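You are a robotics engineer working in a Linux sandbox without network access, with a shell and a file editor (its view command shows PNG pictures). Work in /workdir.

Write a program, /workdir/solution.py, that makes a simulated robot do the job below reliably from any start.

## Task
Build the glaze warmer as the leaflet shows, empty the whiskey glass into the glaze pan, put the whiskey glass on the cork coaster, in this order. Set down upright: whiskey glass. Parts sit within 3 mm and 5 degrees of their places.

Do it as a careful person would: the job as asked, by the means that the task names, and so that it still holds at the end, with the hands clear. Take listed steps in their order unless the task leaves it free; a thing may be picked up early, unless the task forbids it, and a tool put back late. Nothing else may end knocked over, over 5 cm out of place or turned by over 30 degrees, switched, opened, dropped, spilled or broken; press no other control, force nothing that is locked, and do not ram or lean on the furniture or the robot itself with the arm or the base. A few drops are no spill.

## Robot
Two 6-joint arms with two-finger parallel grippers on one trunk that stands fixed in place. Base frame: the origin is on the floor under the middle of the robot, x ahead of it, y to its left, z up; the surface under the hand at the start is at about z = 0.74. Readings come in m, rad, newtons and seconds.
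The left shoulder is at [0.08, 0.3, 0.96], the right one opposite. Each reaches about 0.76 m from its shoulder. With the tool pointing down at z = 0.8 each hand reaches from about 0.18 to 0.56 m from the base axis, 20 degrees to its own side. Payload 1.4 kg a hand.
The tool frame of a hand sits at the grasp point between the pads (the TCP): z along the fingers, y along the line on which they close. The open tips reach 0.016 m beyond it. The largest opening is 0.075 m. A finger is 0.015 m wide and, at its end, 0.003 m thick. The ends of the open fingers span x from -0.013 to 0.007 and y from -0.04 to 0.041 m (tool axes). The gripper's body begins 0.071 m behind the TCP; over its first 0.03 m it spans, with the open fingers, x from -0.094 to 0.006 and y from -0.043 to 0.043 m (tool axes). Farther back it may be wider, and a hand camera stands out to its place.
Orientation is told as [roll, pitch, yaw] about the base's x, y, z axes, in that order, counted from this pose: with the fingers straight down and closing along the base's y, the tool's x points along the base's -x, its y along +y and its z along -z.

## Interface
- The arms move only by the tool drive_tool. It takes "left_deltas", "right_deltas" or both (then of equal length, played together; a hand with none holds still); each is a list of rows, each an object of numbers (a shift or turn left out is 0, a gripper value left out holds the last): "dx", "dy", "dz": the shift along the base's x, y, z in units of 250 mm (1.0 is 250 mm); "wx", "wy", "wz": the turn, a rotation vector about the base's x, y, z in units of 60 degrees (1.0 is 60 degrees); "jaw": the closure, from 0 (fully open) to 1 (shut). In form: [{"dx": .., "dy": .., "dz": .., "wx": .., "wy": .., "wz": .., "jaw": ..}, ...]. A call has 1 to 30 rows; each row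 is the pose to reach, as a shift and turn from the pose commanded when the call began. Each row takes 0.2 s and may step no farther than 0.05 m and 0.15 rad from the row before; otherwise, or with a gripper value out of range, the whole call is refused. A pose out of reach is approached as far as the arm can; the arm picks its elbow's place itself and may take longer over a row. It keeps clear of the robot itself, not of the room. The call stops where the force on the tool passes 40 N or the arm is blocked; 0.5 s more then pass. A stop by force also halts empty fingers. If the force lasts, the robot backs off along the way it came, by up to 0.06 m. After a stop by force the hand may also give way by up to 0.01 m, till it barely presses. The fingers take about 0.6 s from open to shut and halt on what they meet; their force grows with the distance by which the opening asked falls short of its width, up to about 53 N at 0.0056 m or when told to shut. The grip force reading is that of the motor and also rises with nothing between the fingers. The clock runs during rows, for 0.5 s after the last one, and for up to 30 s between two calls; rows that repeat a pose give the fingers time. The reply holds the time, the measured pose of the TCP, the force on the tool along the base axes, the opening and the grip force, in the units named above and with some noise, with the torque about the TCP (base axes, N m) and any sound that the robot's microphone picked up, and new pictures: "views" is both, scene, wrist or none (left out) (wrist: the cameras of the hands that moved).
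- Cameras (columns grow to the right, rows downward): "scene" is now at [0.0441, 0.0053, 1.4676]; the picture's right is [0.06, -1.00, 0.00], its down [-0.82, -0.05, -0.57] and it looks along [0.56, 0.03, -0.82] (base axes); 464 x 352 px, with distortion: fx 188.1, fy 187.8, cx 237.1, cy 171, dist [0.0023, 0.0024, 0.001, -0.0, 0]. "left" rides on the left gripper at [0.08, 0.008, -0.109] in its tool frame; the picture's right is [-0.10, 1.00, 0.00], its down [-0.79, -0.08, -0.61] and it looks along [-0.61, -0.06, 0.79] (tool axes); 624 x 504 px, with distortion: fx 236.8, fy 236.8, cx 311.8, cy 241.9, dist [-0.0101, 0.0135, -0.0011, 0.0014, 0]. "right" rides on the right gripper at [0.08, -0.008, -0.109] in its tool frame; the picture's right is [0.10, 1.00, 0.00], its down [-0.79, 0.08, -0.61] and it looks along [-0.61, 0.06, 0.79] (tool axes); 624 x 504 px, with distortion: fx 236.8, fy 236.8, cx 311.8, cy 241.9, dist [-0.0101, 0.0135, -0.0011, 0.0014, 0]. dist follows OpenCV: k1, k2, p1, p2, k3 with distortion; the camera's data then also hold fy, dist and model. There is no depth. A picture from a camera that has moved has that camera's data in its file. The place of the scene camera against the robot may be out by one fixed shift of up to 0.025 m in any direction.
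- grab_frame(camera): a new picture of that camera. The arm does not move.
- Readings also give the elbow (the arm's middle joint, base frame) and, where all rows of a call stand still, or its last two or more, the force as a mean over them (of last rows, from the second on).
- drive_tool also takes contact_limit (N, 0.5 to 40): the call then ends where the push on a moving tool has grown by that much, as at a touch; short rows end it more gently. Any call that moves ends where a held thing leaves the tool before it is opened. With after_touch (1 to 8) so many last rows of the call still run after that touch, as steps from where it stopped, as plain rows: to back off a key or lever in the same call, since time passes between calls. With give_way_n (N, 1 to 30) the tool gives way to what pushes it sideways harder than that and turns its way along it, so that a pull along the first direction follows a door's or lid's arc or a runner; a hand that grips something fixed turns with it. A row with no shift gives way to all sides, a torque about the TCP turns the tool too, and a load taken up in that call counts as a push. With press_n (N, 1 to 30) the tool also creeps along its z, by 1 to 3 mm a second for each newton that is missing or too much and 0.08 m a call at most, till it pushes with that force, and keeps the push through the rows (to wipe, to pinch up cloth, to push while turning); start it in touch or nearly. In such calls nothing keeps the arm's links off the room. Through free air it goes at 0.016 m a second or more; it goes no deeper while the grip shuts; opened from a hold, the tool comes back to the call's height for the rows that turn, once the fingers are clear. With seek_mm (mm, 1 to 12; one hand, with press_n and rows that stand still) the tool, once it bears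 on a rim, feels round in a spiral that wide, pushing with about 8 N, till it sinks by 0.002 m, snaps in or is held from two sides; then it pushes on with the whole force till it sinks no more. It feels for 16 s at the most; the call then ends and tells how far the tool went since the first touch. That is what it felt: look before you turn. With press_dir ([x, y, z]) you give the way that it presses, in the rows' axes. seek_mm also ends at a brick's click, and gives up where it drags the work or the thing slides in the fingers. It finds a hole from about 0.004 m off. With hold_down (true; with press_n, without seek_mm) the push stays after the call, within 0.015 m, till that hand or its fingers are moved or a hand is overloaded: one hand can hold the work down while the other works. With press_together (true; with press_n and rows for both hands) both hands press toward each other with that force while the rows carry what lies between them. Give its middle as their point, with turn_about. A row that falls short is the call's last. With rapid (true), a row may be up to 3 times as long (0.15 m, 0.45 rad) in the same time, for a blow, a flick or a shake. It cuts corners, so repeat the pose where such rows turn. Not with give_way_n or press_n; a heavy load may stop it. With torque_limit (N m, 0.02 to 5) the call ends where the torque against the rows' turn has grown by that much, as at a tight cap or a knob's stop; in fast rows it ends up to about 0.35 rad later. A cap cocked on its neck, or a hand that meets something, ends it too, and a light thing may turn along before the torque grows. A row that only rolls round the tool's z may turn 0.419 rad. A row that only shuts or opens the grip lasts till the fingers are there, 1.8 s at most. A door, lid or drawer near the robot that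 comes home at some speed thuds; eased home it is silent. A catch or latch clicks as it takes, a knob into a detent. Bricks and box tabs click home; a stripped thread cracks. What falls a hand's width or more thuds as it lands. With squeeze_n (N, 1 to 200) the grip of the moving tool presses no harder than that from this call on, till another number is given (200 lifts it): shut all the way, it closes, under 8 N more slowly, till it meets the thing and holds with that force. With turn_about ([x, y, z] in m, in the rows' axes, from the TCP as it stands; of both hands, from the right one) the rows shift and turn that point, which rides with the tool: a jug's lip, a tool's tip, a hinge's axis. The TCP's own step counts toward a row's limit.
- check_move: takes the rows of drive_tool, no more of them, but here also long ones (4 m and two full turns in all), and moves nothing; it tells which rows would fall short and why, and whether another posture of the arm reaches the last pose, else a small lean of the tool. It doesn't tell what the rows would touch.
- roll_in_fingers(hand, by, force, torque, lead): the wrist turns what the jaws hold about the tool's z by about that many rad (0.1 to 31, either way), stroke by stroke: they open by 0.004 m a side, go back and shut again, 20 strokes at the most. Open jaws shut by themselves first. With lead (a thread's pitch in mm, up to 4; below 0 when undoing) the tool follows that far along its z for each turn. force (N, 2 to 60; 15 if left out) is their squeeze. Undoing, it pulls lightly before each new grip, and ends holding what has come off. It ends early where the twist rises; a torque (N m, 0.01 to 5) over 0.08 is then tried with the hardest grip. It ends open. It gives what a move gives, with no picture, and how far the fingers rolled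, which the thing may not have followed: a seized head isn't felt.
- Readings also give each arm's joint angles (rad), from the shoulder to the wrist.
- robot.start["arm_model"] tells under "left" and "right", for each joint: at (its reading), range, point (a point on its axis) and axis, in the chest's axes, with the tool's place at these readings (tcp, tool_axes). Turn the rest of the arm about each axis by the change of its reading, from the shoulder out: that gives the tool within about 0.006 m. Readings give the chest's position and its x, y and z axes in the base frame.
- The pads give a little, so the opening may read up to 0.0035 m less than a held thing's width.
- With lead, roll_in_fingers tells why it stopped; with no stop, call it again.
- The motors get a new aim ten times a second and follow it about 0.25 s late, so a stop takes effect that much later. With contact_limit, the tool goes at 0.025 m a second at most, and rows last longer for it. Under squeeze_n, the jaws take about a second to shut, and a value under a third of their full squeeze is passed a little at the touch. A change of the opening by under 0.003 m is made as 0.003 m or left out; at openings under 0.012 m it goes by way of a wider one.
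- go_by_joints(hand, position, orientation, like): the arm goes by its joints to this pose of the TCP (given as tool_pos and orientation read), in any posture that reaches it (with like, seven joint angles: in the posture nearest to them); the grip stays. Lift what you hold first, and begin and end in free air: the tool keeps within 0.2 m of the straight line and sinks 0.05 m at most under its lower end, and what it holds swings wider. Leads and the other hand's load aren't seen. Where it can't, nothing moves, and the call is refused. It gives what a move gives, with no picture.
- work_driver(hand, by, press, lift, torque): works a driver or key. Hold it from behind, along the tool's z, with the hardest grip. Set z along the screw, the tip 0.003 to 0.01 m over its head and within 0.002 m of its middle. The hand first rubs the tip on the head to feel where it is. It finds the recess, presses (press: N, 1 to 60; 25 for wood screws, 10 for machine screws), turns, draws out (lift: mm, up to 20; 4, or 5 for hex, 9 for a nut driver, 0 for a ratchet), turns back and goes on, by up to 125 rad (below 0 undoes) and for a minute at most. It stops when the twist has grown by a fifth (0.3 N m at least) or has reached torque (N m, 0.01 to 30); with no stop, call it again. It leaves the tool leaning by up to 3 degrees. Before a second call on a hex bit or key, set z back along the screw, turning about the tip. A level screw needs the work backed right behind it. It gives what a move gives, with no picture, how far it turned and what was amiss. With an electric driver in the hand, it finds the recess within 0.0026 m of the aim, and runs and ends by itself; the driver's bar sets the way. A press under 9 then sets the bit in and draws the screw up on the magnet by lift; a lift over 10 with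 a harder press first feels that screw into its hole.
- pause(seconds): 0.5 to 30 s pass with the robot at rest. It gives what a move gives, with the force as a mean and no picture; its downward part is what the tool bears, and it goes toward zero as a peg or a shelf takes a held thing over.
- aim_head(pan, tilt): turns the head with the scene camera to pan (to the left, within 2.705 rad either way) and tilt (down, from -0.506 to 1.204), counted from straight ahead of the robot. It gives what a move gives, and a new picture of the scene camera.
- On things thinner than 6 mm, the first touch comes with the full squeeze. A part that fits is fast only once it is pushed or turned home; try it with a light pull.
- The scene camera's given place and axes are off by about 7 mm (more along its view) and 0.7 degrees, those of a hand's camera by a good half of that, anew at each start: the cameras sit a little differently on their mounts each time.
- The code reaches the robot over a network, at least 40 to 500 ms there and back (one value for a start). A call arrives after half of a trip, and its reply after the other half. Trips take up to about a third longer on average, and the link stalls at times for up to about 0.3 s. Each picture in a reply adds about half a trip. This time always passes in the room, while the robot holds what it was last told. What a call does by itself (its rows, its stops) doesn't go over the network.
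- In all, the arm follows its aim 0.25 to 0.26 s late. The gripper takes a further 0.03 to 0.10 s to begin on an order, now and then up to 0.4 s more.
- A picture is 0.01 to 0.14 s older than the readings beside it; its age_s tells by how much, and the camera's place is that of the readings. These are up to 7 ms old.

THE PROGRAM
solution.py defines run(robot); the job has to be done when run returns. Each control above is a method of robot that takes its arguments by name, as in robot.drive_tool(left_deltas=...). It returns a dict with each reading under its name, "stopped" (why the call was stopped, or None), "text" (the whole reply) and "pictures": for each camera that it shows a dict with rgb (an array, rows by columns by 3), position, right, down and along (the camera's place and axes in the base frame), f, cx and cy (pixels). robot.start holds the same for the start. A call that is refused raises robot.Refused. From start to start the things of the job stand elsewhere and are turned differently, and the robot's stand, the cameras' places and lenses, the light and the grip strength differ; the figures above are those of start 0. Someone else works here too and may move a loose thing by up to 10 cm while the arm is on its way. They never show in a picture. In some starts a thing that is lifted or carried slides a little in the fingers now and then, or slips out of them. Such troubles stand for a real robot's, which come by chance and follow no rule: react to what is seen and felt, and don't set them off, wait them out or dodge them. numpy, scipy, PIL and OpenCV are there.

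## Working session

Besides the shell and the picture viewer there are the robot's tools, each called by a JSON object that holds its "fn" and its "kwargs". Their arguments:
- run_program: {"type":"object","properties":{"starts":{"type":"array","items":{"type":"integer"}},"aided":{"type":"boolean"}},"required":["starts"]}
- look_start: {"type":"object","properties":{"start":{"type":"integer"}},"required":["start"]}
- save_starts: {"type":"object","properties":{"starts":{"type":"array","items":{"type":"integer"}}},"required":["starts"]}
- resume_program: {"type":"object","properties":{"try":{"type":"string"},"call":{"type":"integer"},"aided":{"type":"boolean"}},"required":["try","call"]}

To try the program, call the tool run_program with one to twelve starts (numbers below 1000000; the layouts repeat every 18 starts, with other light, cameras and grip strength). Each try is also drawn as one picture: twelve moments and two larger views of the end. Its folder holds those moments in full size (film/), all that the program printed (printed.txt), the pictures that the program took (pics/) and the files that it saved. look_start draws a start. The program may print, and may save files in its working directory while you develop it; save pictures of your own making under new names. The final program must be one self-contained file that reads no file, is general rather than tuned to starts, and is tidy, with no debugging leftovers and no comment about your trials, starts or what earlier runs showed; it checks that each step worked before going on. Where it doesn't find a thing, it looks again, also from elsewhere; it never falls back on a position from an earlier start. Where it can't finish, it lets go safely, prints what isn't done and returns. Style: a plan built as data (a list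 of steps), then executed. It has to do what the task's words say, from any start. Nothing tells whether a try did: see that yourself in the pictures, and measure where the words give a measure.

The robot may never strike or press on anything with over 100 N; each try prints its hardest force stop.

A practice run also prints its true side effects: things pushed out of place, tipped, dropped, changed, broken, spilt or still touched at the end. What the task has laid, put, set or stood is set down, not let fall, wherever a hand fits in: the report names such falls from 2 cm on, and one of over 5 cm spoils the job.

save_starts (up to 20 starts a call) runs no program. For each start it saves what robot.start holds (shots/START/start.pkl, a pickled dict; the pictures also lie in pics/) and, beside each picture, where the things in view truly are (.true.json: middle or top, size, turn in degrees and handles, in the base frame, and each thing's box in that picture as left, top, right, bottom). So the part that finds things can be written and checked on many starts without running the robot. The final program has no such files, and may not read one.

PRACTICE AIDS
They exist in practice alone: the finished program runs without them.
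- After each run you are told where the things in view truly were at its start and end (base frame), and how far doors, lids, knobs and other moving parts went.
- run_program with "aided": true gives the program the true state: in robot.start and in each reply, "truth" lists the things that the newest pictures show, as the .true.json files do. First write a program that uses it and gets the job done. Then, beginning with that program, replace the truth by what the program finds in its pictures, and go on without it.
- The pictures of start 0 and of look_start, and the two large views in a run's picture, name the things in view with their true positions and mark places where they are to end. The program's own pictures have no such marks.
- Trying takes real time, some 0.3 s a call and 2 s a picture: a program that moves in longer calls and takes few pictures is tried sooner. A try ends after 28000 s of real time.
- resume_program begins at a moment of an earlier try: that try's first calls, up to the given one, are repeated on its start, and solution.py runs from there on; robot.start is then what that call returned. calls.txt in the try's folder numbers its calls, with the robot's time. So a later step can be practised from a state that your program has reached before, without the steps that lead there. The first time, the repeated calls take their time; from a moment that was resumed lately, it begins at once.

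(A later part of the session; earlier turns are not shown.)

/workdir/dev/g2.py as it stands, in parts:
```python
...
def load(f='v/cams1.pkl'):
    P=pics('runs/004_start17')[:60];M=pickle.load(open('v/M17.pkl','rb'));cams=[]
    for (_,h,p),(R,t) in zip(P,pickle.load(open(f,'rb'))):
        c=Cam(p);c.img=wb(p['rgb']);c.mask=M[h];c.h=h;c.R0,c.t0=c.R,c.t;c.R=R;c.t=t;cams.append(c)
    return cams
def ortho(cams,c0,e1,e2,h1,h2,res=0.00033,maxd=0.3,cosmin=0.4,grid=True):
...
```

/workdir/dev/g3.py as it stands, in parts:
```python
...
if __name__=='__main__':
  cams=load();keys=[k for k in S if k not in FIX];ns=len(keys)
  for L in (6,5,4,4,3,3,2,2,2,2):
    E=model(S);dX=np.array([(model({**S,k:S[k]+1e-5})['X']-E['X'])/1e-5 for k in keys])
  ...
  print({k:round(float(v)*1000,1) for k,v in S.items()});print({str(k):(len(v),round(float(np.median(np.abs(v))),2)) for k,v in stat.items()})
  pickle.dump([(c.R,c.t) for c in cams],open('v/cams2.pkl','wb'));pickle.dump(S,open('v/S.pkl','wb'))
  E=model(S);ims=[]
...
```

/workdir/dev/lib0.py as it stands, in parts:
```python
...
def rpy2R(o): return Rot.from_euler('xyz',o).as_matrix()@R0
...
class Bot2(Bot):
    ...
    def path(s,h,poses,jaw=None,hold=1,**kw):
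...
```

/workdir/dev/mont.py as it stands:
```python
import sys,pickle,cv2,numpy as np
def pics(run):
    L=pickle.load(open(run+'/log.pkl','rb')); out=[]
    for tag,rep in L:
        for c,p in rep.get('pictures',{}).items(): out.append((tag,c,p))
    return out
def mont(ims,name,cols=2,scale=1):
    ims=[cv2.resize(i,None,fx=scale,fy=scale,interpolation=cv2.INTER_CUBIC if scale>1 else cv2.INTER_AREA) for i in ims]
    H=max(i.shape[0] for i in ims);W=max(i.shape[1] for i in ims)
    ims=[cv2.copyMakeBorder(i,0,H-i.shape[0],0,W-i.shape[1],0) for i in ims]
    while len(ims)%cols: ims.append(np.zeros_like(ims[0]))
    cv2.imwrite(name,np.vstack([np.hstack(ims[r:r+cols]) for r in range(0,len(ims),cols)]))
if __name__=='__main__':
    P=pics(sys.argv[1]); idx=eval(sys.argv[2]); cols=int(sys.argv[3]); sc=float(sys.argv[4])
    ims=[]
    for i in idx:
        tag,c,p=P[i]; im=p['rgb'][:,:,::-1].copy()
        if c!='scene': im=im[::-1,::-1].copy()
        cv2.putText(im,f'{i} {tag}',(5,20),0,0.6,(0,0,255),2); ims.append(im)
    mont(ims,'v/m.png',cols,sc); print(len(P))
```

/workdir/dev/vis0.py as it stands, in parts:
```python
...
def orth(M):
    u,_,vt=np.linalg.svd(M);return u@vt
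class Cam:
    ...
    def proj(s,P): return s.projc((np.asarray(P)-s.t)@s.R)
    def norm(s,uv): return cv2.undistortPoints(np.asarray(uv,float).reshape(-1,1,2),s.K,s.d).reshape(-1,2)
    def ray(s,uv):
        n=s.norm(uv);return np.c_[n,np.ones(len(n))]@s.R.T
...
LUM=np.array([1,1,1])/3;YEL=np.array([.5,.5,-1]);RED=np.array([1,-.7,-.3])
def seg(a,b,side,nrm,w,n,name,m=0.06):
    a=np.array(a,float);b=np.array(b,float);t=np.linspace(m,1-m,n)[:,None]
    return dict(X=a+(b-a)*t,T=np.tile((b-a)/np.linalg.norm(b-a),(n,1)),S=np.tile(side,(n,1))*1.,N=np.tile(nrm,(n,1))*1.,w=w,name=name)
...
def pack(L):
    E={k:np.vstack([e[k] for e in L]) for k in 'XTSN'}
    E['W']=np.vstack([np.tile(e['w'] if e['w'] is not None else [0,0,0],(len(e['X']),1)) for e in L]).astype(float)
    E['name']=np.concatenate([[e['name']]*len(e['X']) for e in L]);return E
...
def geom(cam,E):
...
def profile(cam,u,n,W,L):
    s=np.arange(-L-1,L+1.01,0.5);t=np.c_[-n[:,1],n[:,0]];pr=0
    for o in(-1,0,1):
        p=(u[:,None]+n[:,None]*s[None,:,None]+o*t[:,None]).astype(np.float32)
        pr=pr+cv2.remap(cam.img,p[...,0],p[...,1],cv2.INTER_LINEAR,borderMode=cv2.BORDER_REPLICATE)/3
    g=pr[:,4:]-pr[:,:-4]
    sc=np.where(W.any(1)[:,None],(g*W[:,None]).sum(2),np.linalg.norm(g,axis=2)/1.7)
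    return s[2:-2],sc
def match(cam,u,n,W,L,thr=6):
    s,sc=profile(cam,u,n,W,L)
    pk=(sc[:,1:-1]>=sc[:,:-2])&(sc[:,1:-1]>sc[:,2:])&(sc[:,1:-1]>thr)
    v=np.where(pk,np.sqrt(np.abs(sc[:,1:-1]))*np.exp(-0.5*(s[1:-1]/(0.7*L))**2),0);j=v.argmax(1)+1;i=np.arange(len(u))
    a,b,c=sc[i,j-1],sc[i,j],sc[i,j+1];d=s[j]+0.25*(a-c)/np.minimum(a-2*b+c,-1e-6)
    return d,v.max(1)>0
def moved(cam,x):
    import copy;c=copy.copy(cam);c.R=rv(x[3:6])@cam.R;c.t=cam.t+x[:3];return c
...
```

```bash
cd /workdir; cat > dev/h1.py <<'EOF'
from vis0 import *
d0=pickle.load(open('shots/4/start.pkl','rb'))
def nominal(h):
    Rs=[];ts=[]
    for s in range(58):
        d=pickle.load(open(f'shots/{s}/start.pkl','rb'));c=Cam(d['pictures'][h]);R=rpy2R(d[h+'_orientation'])
        Rs.append(R.T@c.R);ts.append((c.t-d[h+'_tool_pos'])@R)
    return orth(np.mean(Rs,0)),np.mean(ts,0)
NOM={h:nominal(h) for h in('right','left')};print(NOM)
def tcam(p,h):
    c=Cam(p);c.R,c.t=NOM[h];c.img=p['rgb'].astype(np.float32);c.mask=np.zeros(c.img.shape[:2],bool);c.h=h;return c
P=pics('runs/005_start2');c=tcam(P[0][2],'right')
def ony(uv,y): r=c.ray([uv])[0];return c.t+r*(y-c.t[1])/r[1]
def tri(a,b,dy):
    r1=c.ray([a])[0];r2=c.ray([b])[0];s=np.linalg.lstsq(np.c_[r1,-r2],[0,dy,0],rcond=None)[0];return c.t+r1*s[0]
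dy=.0225
A=[tri((228,330),(266,333),-dy),tri((241,230),(276,230),-dy),tri((239,212),(276,214),-dy),tri((235,212),(272,214),-dy),tri((212,239),(254,243),-dy),tri((141,289),(196,298),-dy),tri((103,339),(176,343),-dy)]
Bf=[tri((360,360),(322,360),dy),tri((357,240),(323,238),dy),tri((362,222),(326,219),dy),tri((366,222),(330,219),dy),tri((383,247),(344,244),dy),tri((445,308),(394,305),dy),tri((464,336),(405,334),dy)]
V=np.array(A+Bf);print(V*1000);V0=V.copy()
SEG=[(0,1,14),(1,2,4),(2,3,2),(3,4,8),(4,5,14),(5,6,8)]
def model(V,h,op):
    L=[]
    for f,sg in((0,-1),(7,1)):
        W=V[f:f+7]+[0,sg*(op-.075)/2,0];mid=(W[0]+W[4]+W[5]+W[1])/4
        if h=='left':W=W*[1,-1,1];mid=mid*[1,-1,1]
        for a,b,n in SEG:
            s=mid-(W[a]+W[b])/2;L.append(seg(W[a],W[b],s/np.linalg.norm(s),[.6,0,-.8],-LUM,n,f'{f+a}',.3 if n==2 else .12))
    return pack(L)
views=[];mi=0
for h,o in(('right',0),('left',6)):
    for k,op in enumerate((.075,.0525,.030)):views.append((tcam(P[o+k][2],h),op,mi))
    mi+=1
for s in range(58):
    d=pickle.load(open(f'shots/{s}/start.pkl','rb'))
    for h in('right','left'):views.append((tcam(d['pictures'][h],h),.075,mi));mi+=1
X=np.zeros((mi,6))
for c,op,m in views:
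    if op==.075:
        E=model(V,c.h,op);best=None
        u,n,ok=geom(c,E);s,sc=profile(c,u,n,E['W'],40);sc=cv2.GaussianBlur(cv2.dilate(np.clip(sc/30,0,1).astype(np.float32),np.ones((1,3))),(11,1),2)
        J=np.array([((moved(c,e*1e-5).proj(E['X'])-u)*n).sum(1)/1e-5 for e in np.eye(6)[:3]]).T
        g=np.arange(-.012,.0121,.001);G=np.array(np.meshgrid(g,g,g)).reshape(3,-1).T
        idx=np.clip(((G@J.T-s[0])*2).round().astype(int),0,len(s)-1);X[m,:3]=G[sc[np.arange(len(u))[None],idx].sum(1).argmax()]
ns=V.size
for L in (5,4,3,3,2,2,2,2,2,2):
    H=np.zeros((ns+6*mi,)*2);gv=np.zeros(len(H));rs=[];cache={}
    for c0,op,m in views:
        c=moved(c0,X[m])
        if (c.h,op) not in cache:
            E=model(V,c.h,op);cache[c.h,op]=E,np.array([(model(V+e.reshape(-1,3)*1e-5,c.h,op)['X']-E['X'])/1e-5 for e in np.eye(ns)])
        E,dX=cache[c.h,op];u,n,ok=geom(c,E);d,f=match(c,u,n,E['W'],L,8);i=np.where(f)[0];r=-d[f];Xp=E['X'][i];nn=n[i]
        G=np.array([((c.proj(Xp+e*1e-5)-u[i])*nn).sum(1)/1e-5 for e in np.eye(3)]).T
        Jc=np.array([((moved(c,e*1e-5).proj(Xp)-u[i])*nn).sum(1)/1e-5 for e in np.eye(6)]).T
        J=np.c_[np.einsum('kij,ij->ik',dX[:,i],G),Jc];w=1/(1+(r/(L/3))**2)**2*(10 if m<2 else 2)
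        ix=np.r_[:ns,ns+6*m:ns+6*m+6];H[np.ix_(ix,ix)]+=J.T@(J*w[:,None]);gv[ix]+=J.T@(r*w);rs+=list(r)
    pw=np.r_[np.ones(ns)/.01**2,np.tile([1/.0025**2]*3+[1/.004**2]*3,mi)];H+=np.diag(pw);gv+=pw*np.r_[(V-V0).ravel(),X.ravel()]
    x=-np.linalg.solve(H,gv);V+=x[:ns].reshape(-1,3);X+=x[ns:].reshape(-1,6)
print(np.median(np.abs(rs)),len(rs)/len(views));print((V*1000).round(1).tolist());print('std',X.std(0)*1000,'mean R',X[::2].mean(0)*1000,'mean L',X[1::2].mean(0)*1000);print(X[[0,1,6,7,36,37]]*1000)
pickle.dump((V,X,NOM),open('v/grip.pkl','wb'));ims=[]
for k in (0,2,3,10,21,40):
    c0,op,m=views[k];c=moved(c0,X[m]);sc=1.3;im=cv2.resize(c.p['rgb'][:,:,::-1],None,fx=sc,fy=sc,interpolation=cv2.INTER_CUBIC)
    for p in (c.proj(model(V,c.h,op)['X'])+.5)*sc-.5: cv2.circle(im,tuple((p*16).astype(int)),16,(0,255,0),-1,cv2.LINE_AA,4)
    ims.append(im[240:500,100:720])
mont(ims,'v/m.png',2)
EOF
time python3 dev/h1.py
```

```text
{'right': (array([[ 0.0975, -0.787 , -0.6092],
       [ 0.9952,  0.0772,  0.0595],
       [ 0.0001, -0.6121,  0.7908]]), array([ 0.0801, -0.008 , -0.1085])), 'left': (array([[-0.0974, -0.7871, -0.6091],
       [ 0.9952, -0.077 , -0.0597],
       [ 0.0001, -0.612 ,  0.7908]]), array([ 0.0801,  0.008 , -0.11  ]))}
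[[-51.2078 -45.1712 -29.7581]
 [-11.082  -44.9327  16.6548]
 [  2.2247 -45.0623  16.8171]
 [  1.9362 -47.5254  16.8976]
 [ -1.4017 -54.069   -6.9328]
 [ -0.176  -69.9797 -44.4014]
 [  3.4257 -67.323  -67.906 ]
 [-56.3274  33.7465 -41.1821]
 [-10.9074  30.7574  15.507 ]
 [  3.3894  30.756   15.2363]
 [  3.7062  33.1824  15.1131]
 [ -0.4179  40.6132  -3.5403]
 [  1.2115  57.2862 -45.3375]
 [  4.6013  56.0498 -60.4067]]
0.09018764547857507 96.09836065573771
[[-48.0, -39.8, -32.7], [-9.9, -37.7, 12.0], [4.0, -38.3, 18.0], [5.7, -40.6, 16.4], [6.0, -45.3, -11.6], [4.9, -62.0, -48.5], [4.5, -62.3, -68.1], [-55.6, 39.6, -41.6], [-8.9, 37.0, 12.9], [4.1, 37.6, 17.5], [5.8, 39.8, 16.3], [5.9, 44.6, -11.2], [6.3, 62.0, -53.4], [6.8, 61.5, -60.6]]
std [3.8582 2.7338 3.6844 3.6346 2.6545 2.2385] mean R [-0.3434  0.3416 -0.5928 -1.3107 -0.2767 -0.2627] mean L [ 0.2981  0.4349  0.6259 -1.3789  0.2746 -0.2392]
[[  1.5005   5.4623  -0.6589 -10.7575  -2.9466   1.9364]
 [  2.0434  -0.6141  -0.2965   1.3029  -4.2864  -0.6192]
 [  1.6116   5.5419  -1.2946  -9.2712  -1.4401   1.2519]
 [  1.7439  -1.0012  -0.829   -1.8259  -0.3128  -1.5386]
 [  6.8244   1.9325  -3.0174   2.12     1.0032  -2.6849]
 [  0.3635  -0.0178  -0.3041  -1.053   -1.1975  -0.163 ]]
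real	0m6.740s
user	0m7.750s
sys	0m1.233s
```

View /workdir/v/m.png

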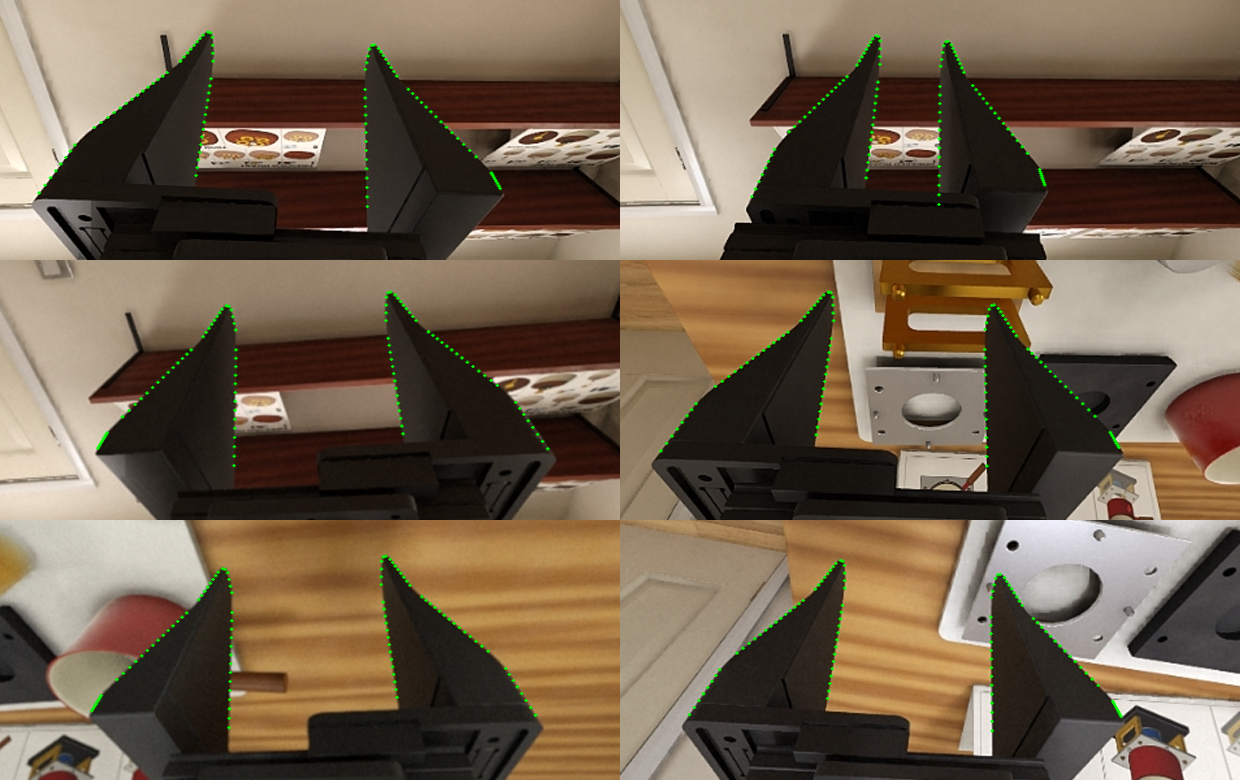

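```bash
cd /workdir
sed -e "s/cams=load();/cams=load('v\/cams2.pkl');S.update(pickle.load(open('v\/S.pkl','rb')));[setattr(c,'img',(255*(c.img\/255)**2.2).astype(np.float32)) for c in cams];/" -e "s/for L in (6,5,4,4,3,3,2,2,2,2)/for L in (2,)*10/" -e "s/cams2.pkl','wb'/cams3.pkl','wb'/" -e "s/S.pkl','wb'/S3.pkl','wb'/" -e "s/,L,4)/,L,1.5)/" dev/g3.py > dev/g4.py; python3 dev/g4.py
python3 - <<'EOF' 2>&1 | grep -v Warn
import sys;sys.path.insert(0,'dev')
from g2 import *
cams=load('v/cams3.pkl');B=np.array([0.452,0.015,0])
ims=[ortho(cams,np.array([.36,.2,.824]),[0,-1,0],[-1,0,0],.08,.08,maxd=.35,cosmin=.5),ortho(cams,np.array([.36,.2,.80]),[-1,0,0],[0,0,-1],.08,.08,maxd=.45,cosmin=.5),
 ortho(cams,np.array([.462,.2,.80]),[-1,0,0],[0,0,-1],.08,.08,maxd=.45,cosmin=.6),
 ortho(cams,B+[0.01,-.185,.772],[0,-1,0],[-1,0,0],.08,.08,cosmin=.7),ortho(cams,B+[0.01,-.185,.780],[0,-1,0],[-1,0,0],.08,.08),ortho(cams,B+[0.01-.066,-.185,.772],[0,-1,0],[0,0,-1],.08,.08,maxd=.4,cosmin=.65)]
mont(ims,'v/m.png',3,1)
EOF
```

```text
{'zb': 770.3, 'sb': 73.0, 'hx': 42.2, 'hy': 60.2, 'hr': 4.7, 'rr': 29.1, 'rz': 759.1, 'bdx': -60.4, 'bdy': 0.1, 'bda': 170.0, 'bdb': 280.0, 'px': 10.2, 'py': -185.9, 'pz': 772.1, 'ps': 74.3, 'phx': 42.3, 'phy': 60.5, 'phr': 4.7, 'pr': 35.7, 'f1': -195.4, 'f2': -146.9, 'fy': -181.0, 'fl': 54.3, 'ft': 4.1, 'ftop': 828.9, 'fbot': 765.7, 'wl': 36.2, 'wtop': 813.9, 'wbot': 781.8, 'pegz': 836.5, 'pegr': 3.9, 'pegy': 42.4, 'rkx': -170.8, 'rky': -181.1, 'rka': 40.5, 'rkb': 65.4, 'rkz': 766.8, 'cx': 316.3, 'cy': -55.3, 'cr': 28.5, 'cz1': 765.9, 'cz2': 789.6, 'cz3': 793.5, 'cr3': 26.9, 'nx': 461.9, 'ny': 200.7, 'nr': 63.9, 'nri': 60.2, 'nz': 831.8, 'nr0': 58.6, 'gx': 288.0, 'gy': 82.2, 'gr': 27.1, 'gri': 24.5, 'gz': 833.4, 'kx': 240.2, 'ky': 227.6, 'kr': 42.2, 'kz': 758.4}
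{'base': (1092, 0.16), 'basebot': (692, 0.89), 'board': (3139, 0.17), 'recess': (567, 0.13), 'recessb': (355, 0.19), 'hole': (1035, 0.17), 'ftop': (1269, 0.15), 'peg': (660, 0.31), 'ftend': (157, 0.63), 'fbot': (369, 0.52), 'wtop': (330, 0.1), 'fend': (604, 0.15), 'wend': (248, 0.21), 'rack': (741, 0.21), 'can1': (395, 0.3), 'can2': (469, 0.33), 'can3': (629, 0.29), 'pan': (472, 0.59), 'pani': (1230, 0.26), 'panb': (450, 0.26), 'glass': (1059, 0.32), 'glassi': (1036, 0.26), 'plate': (1244, 0.46), 'phole': (707, 0.45), 'phole2': (640, 0.29), 'wbot': (293, 0.2), 'cork': (157, 0.22)}
  im=np.clip(np.nan_to_num(np.nanmedian(np.array(st),0)),0,255)
```

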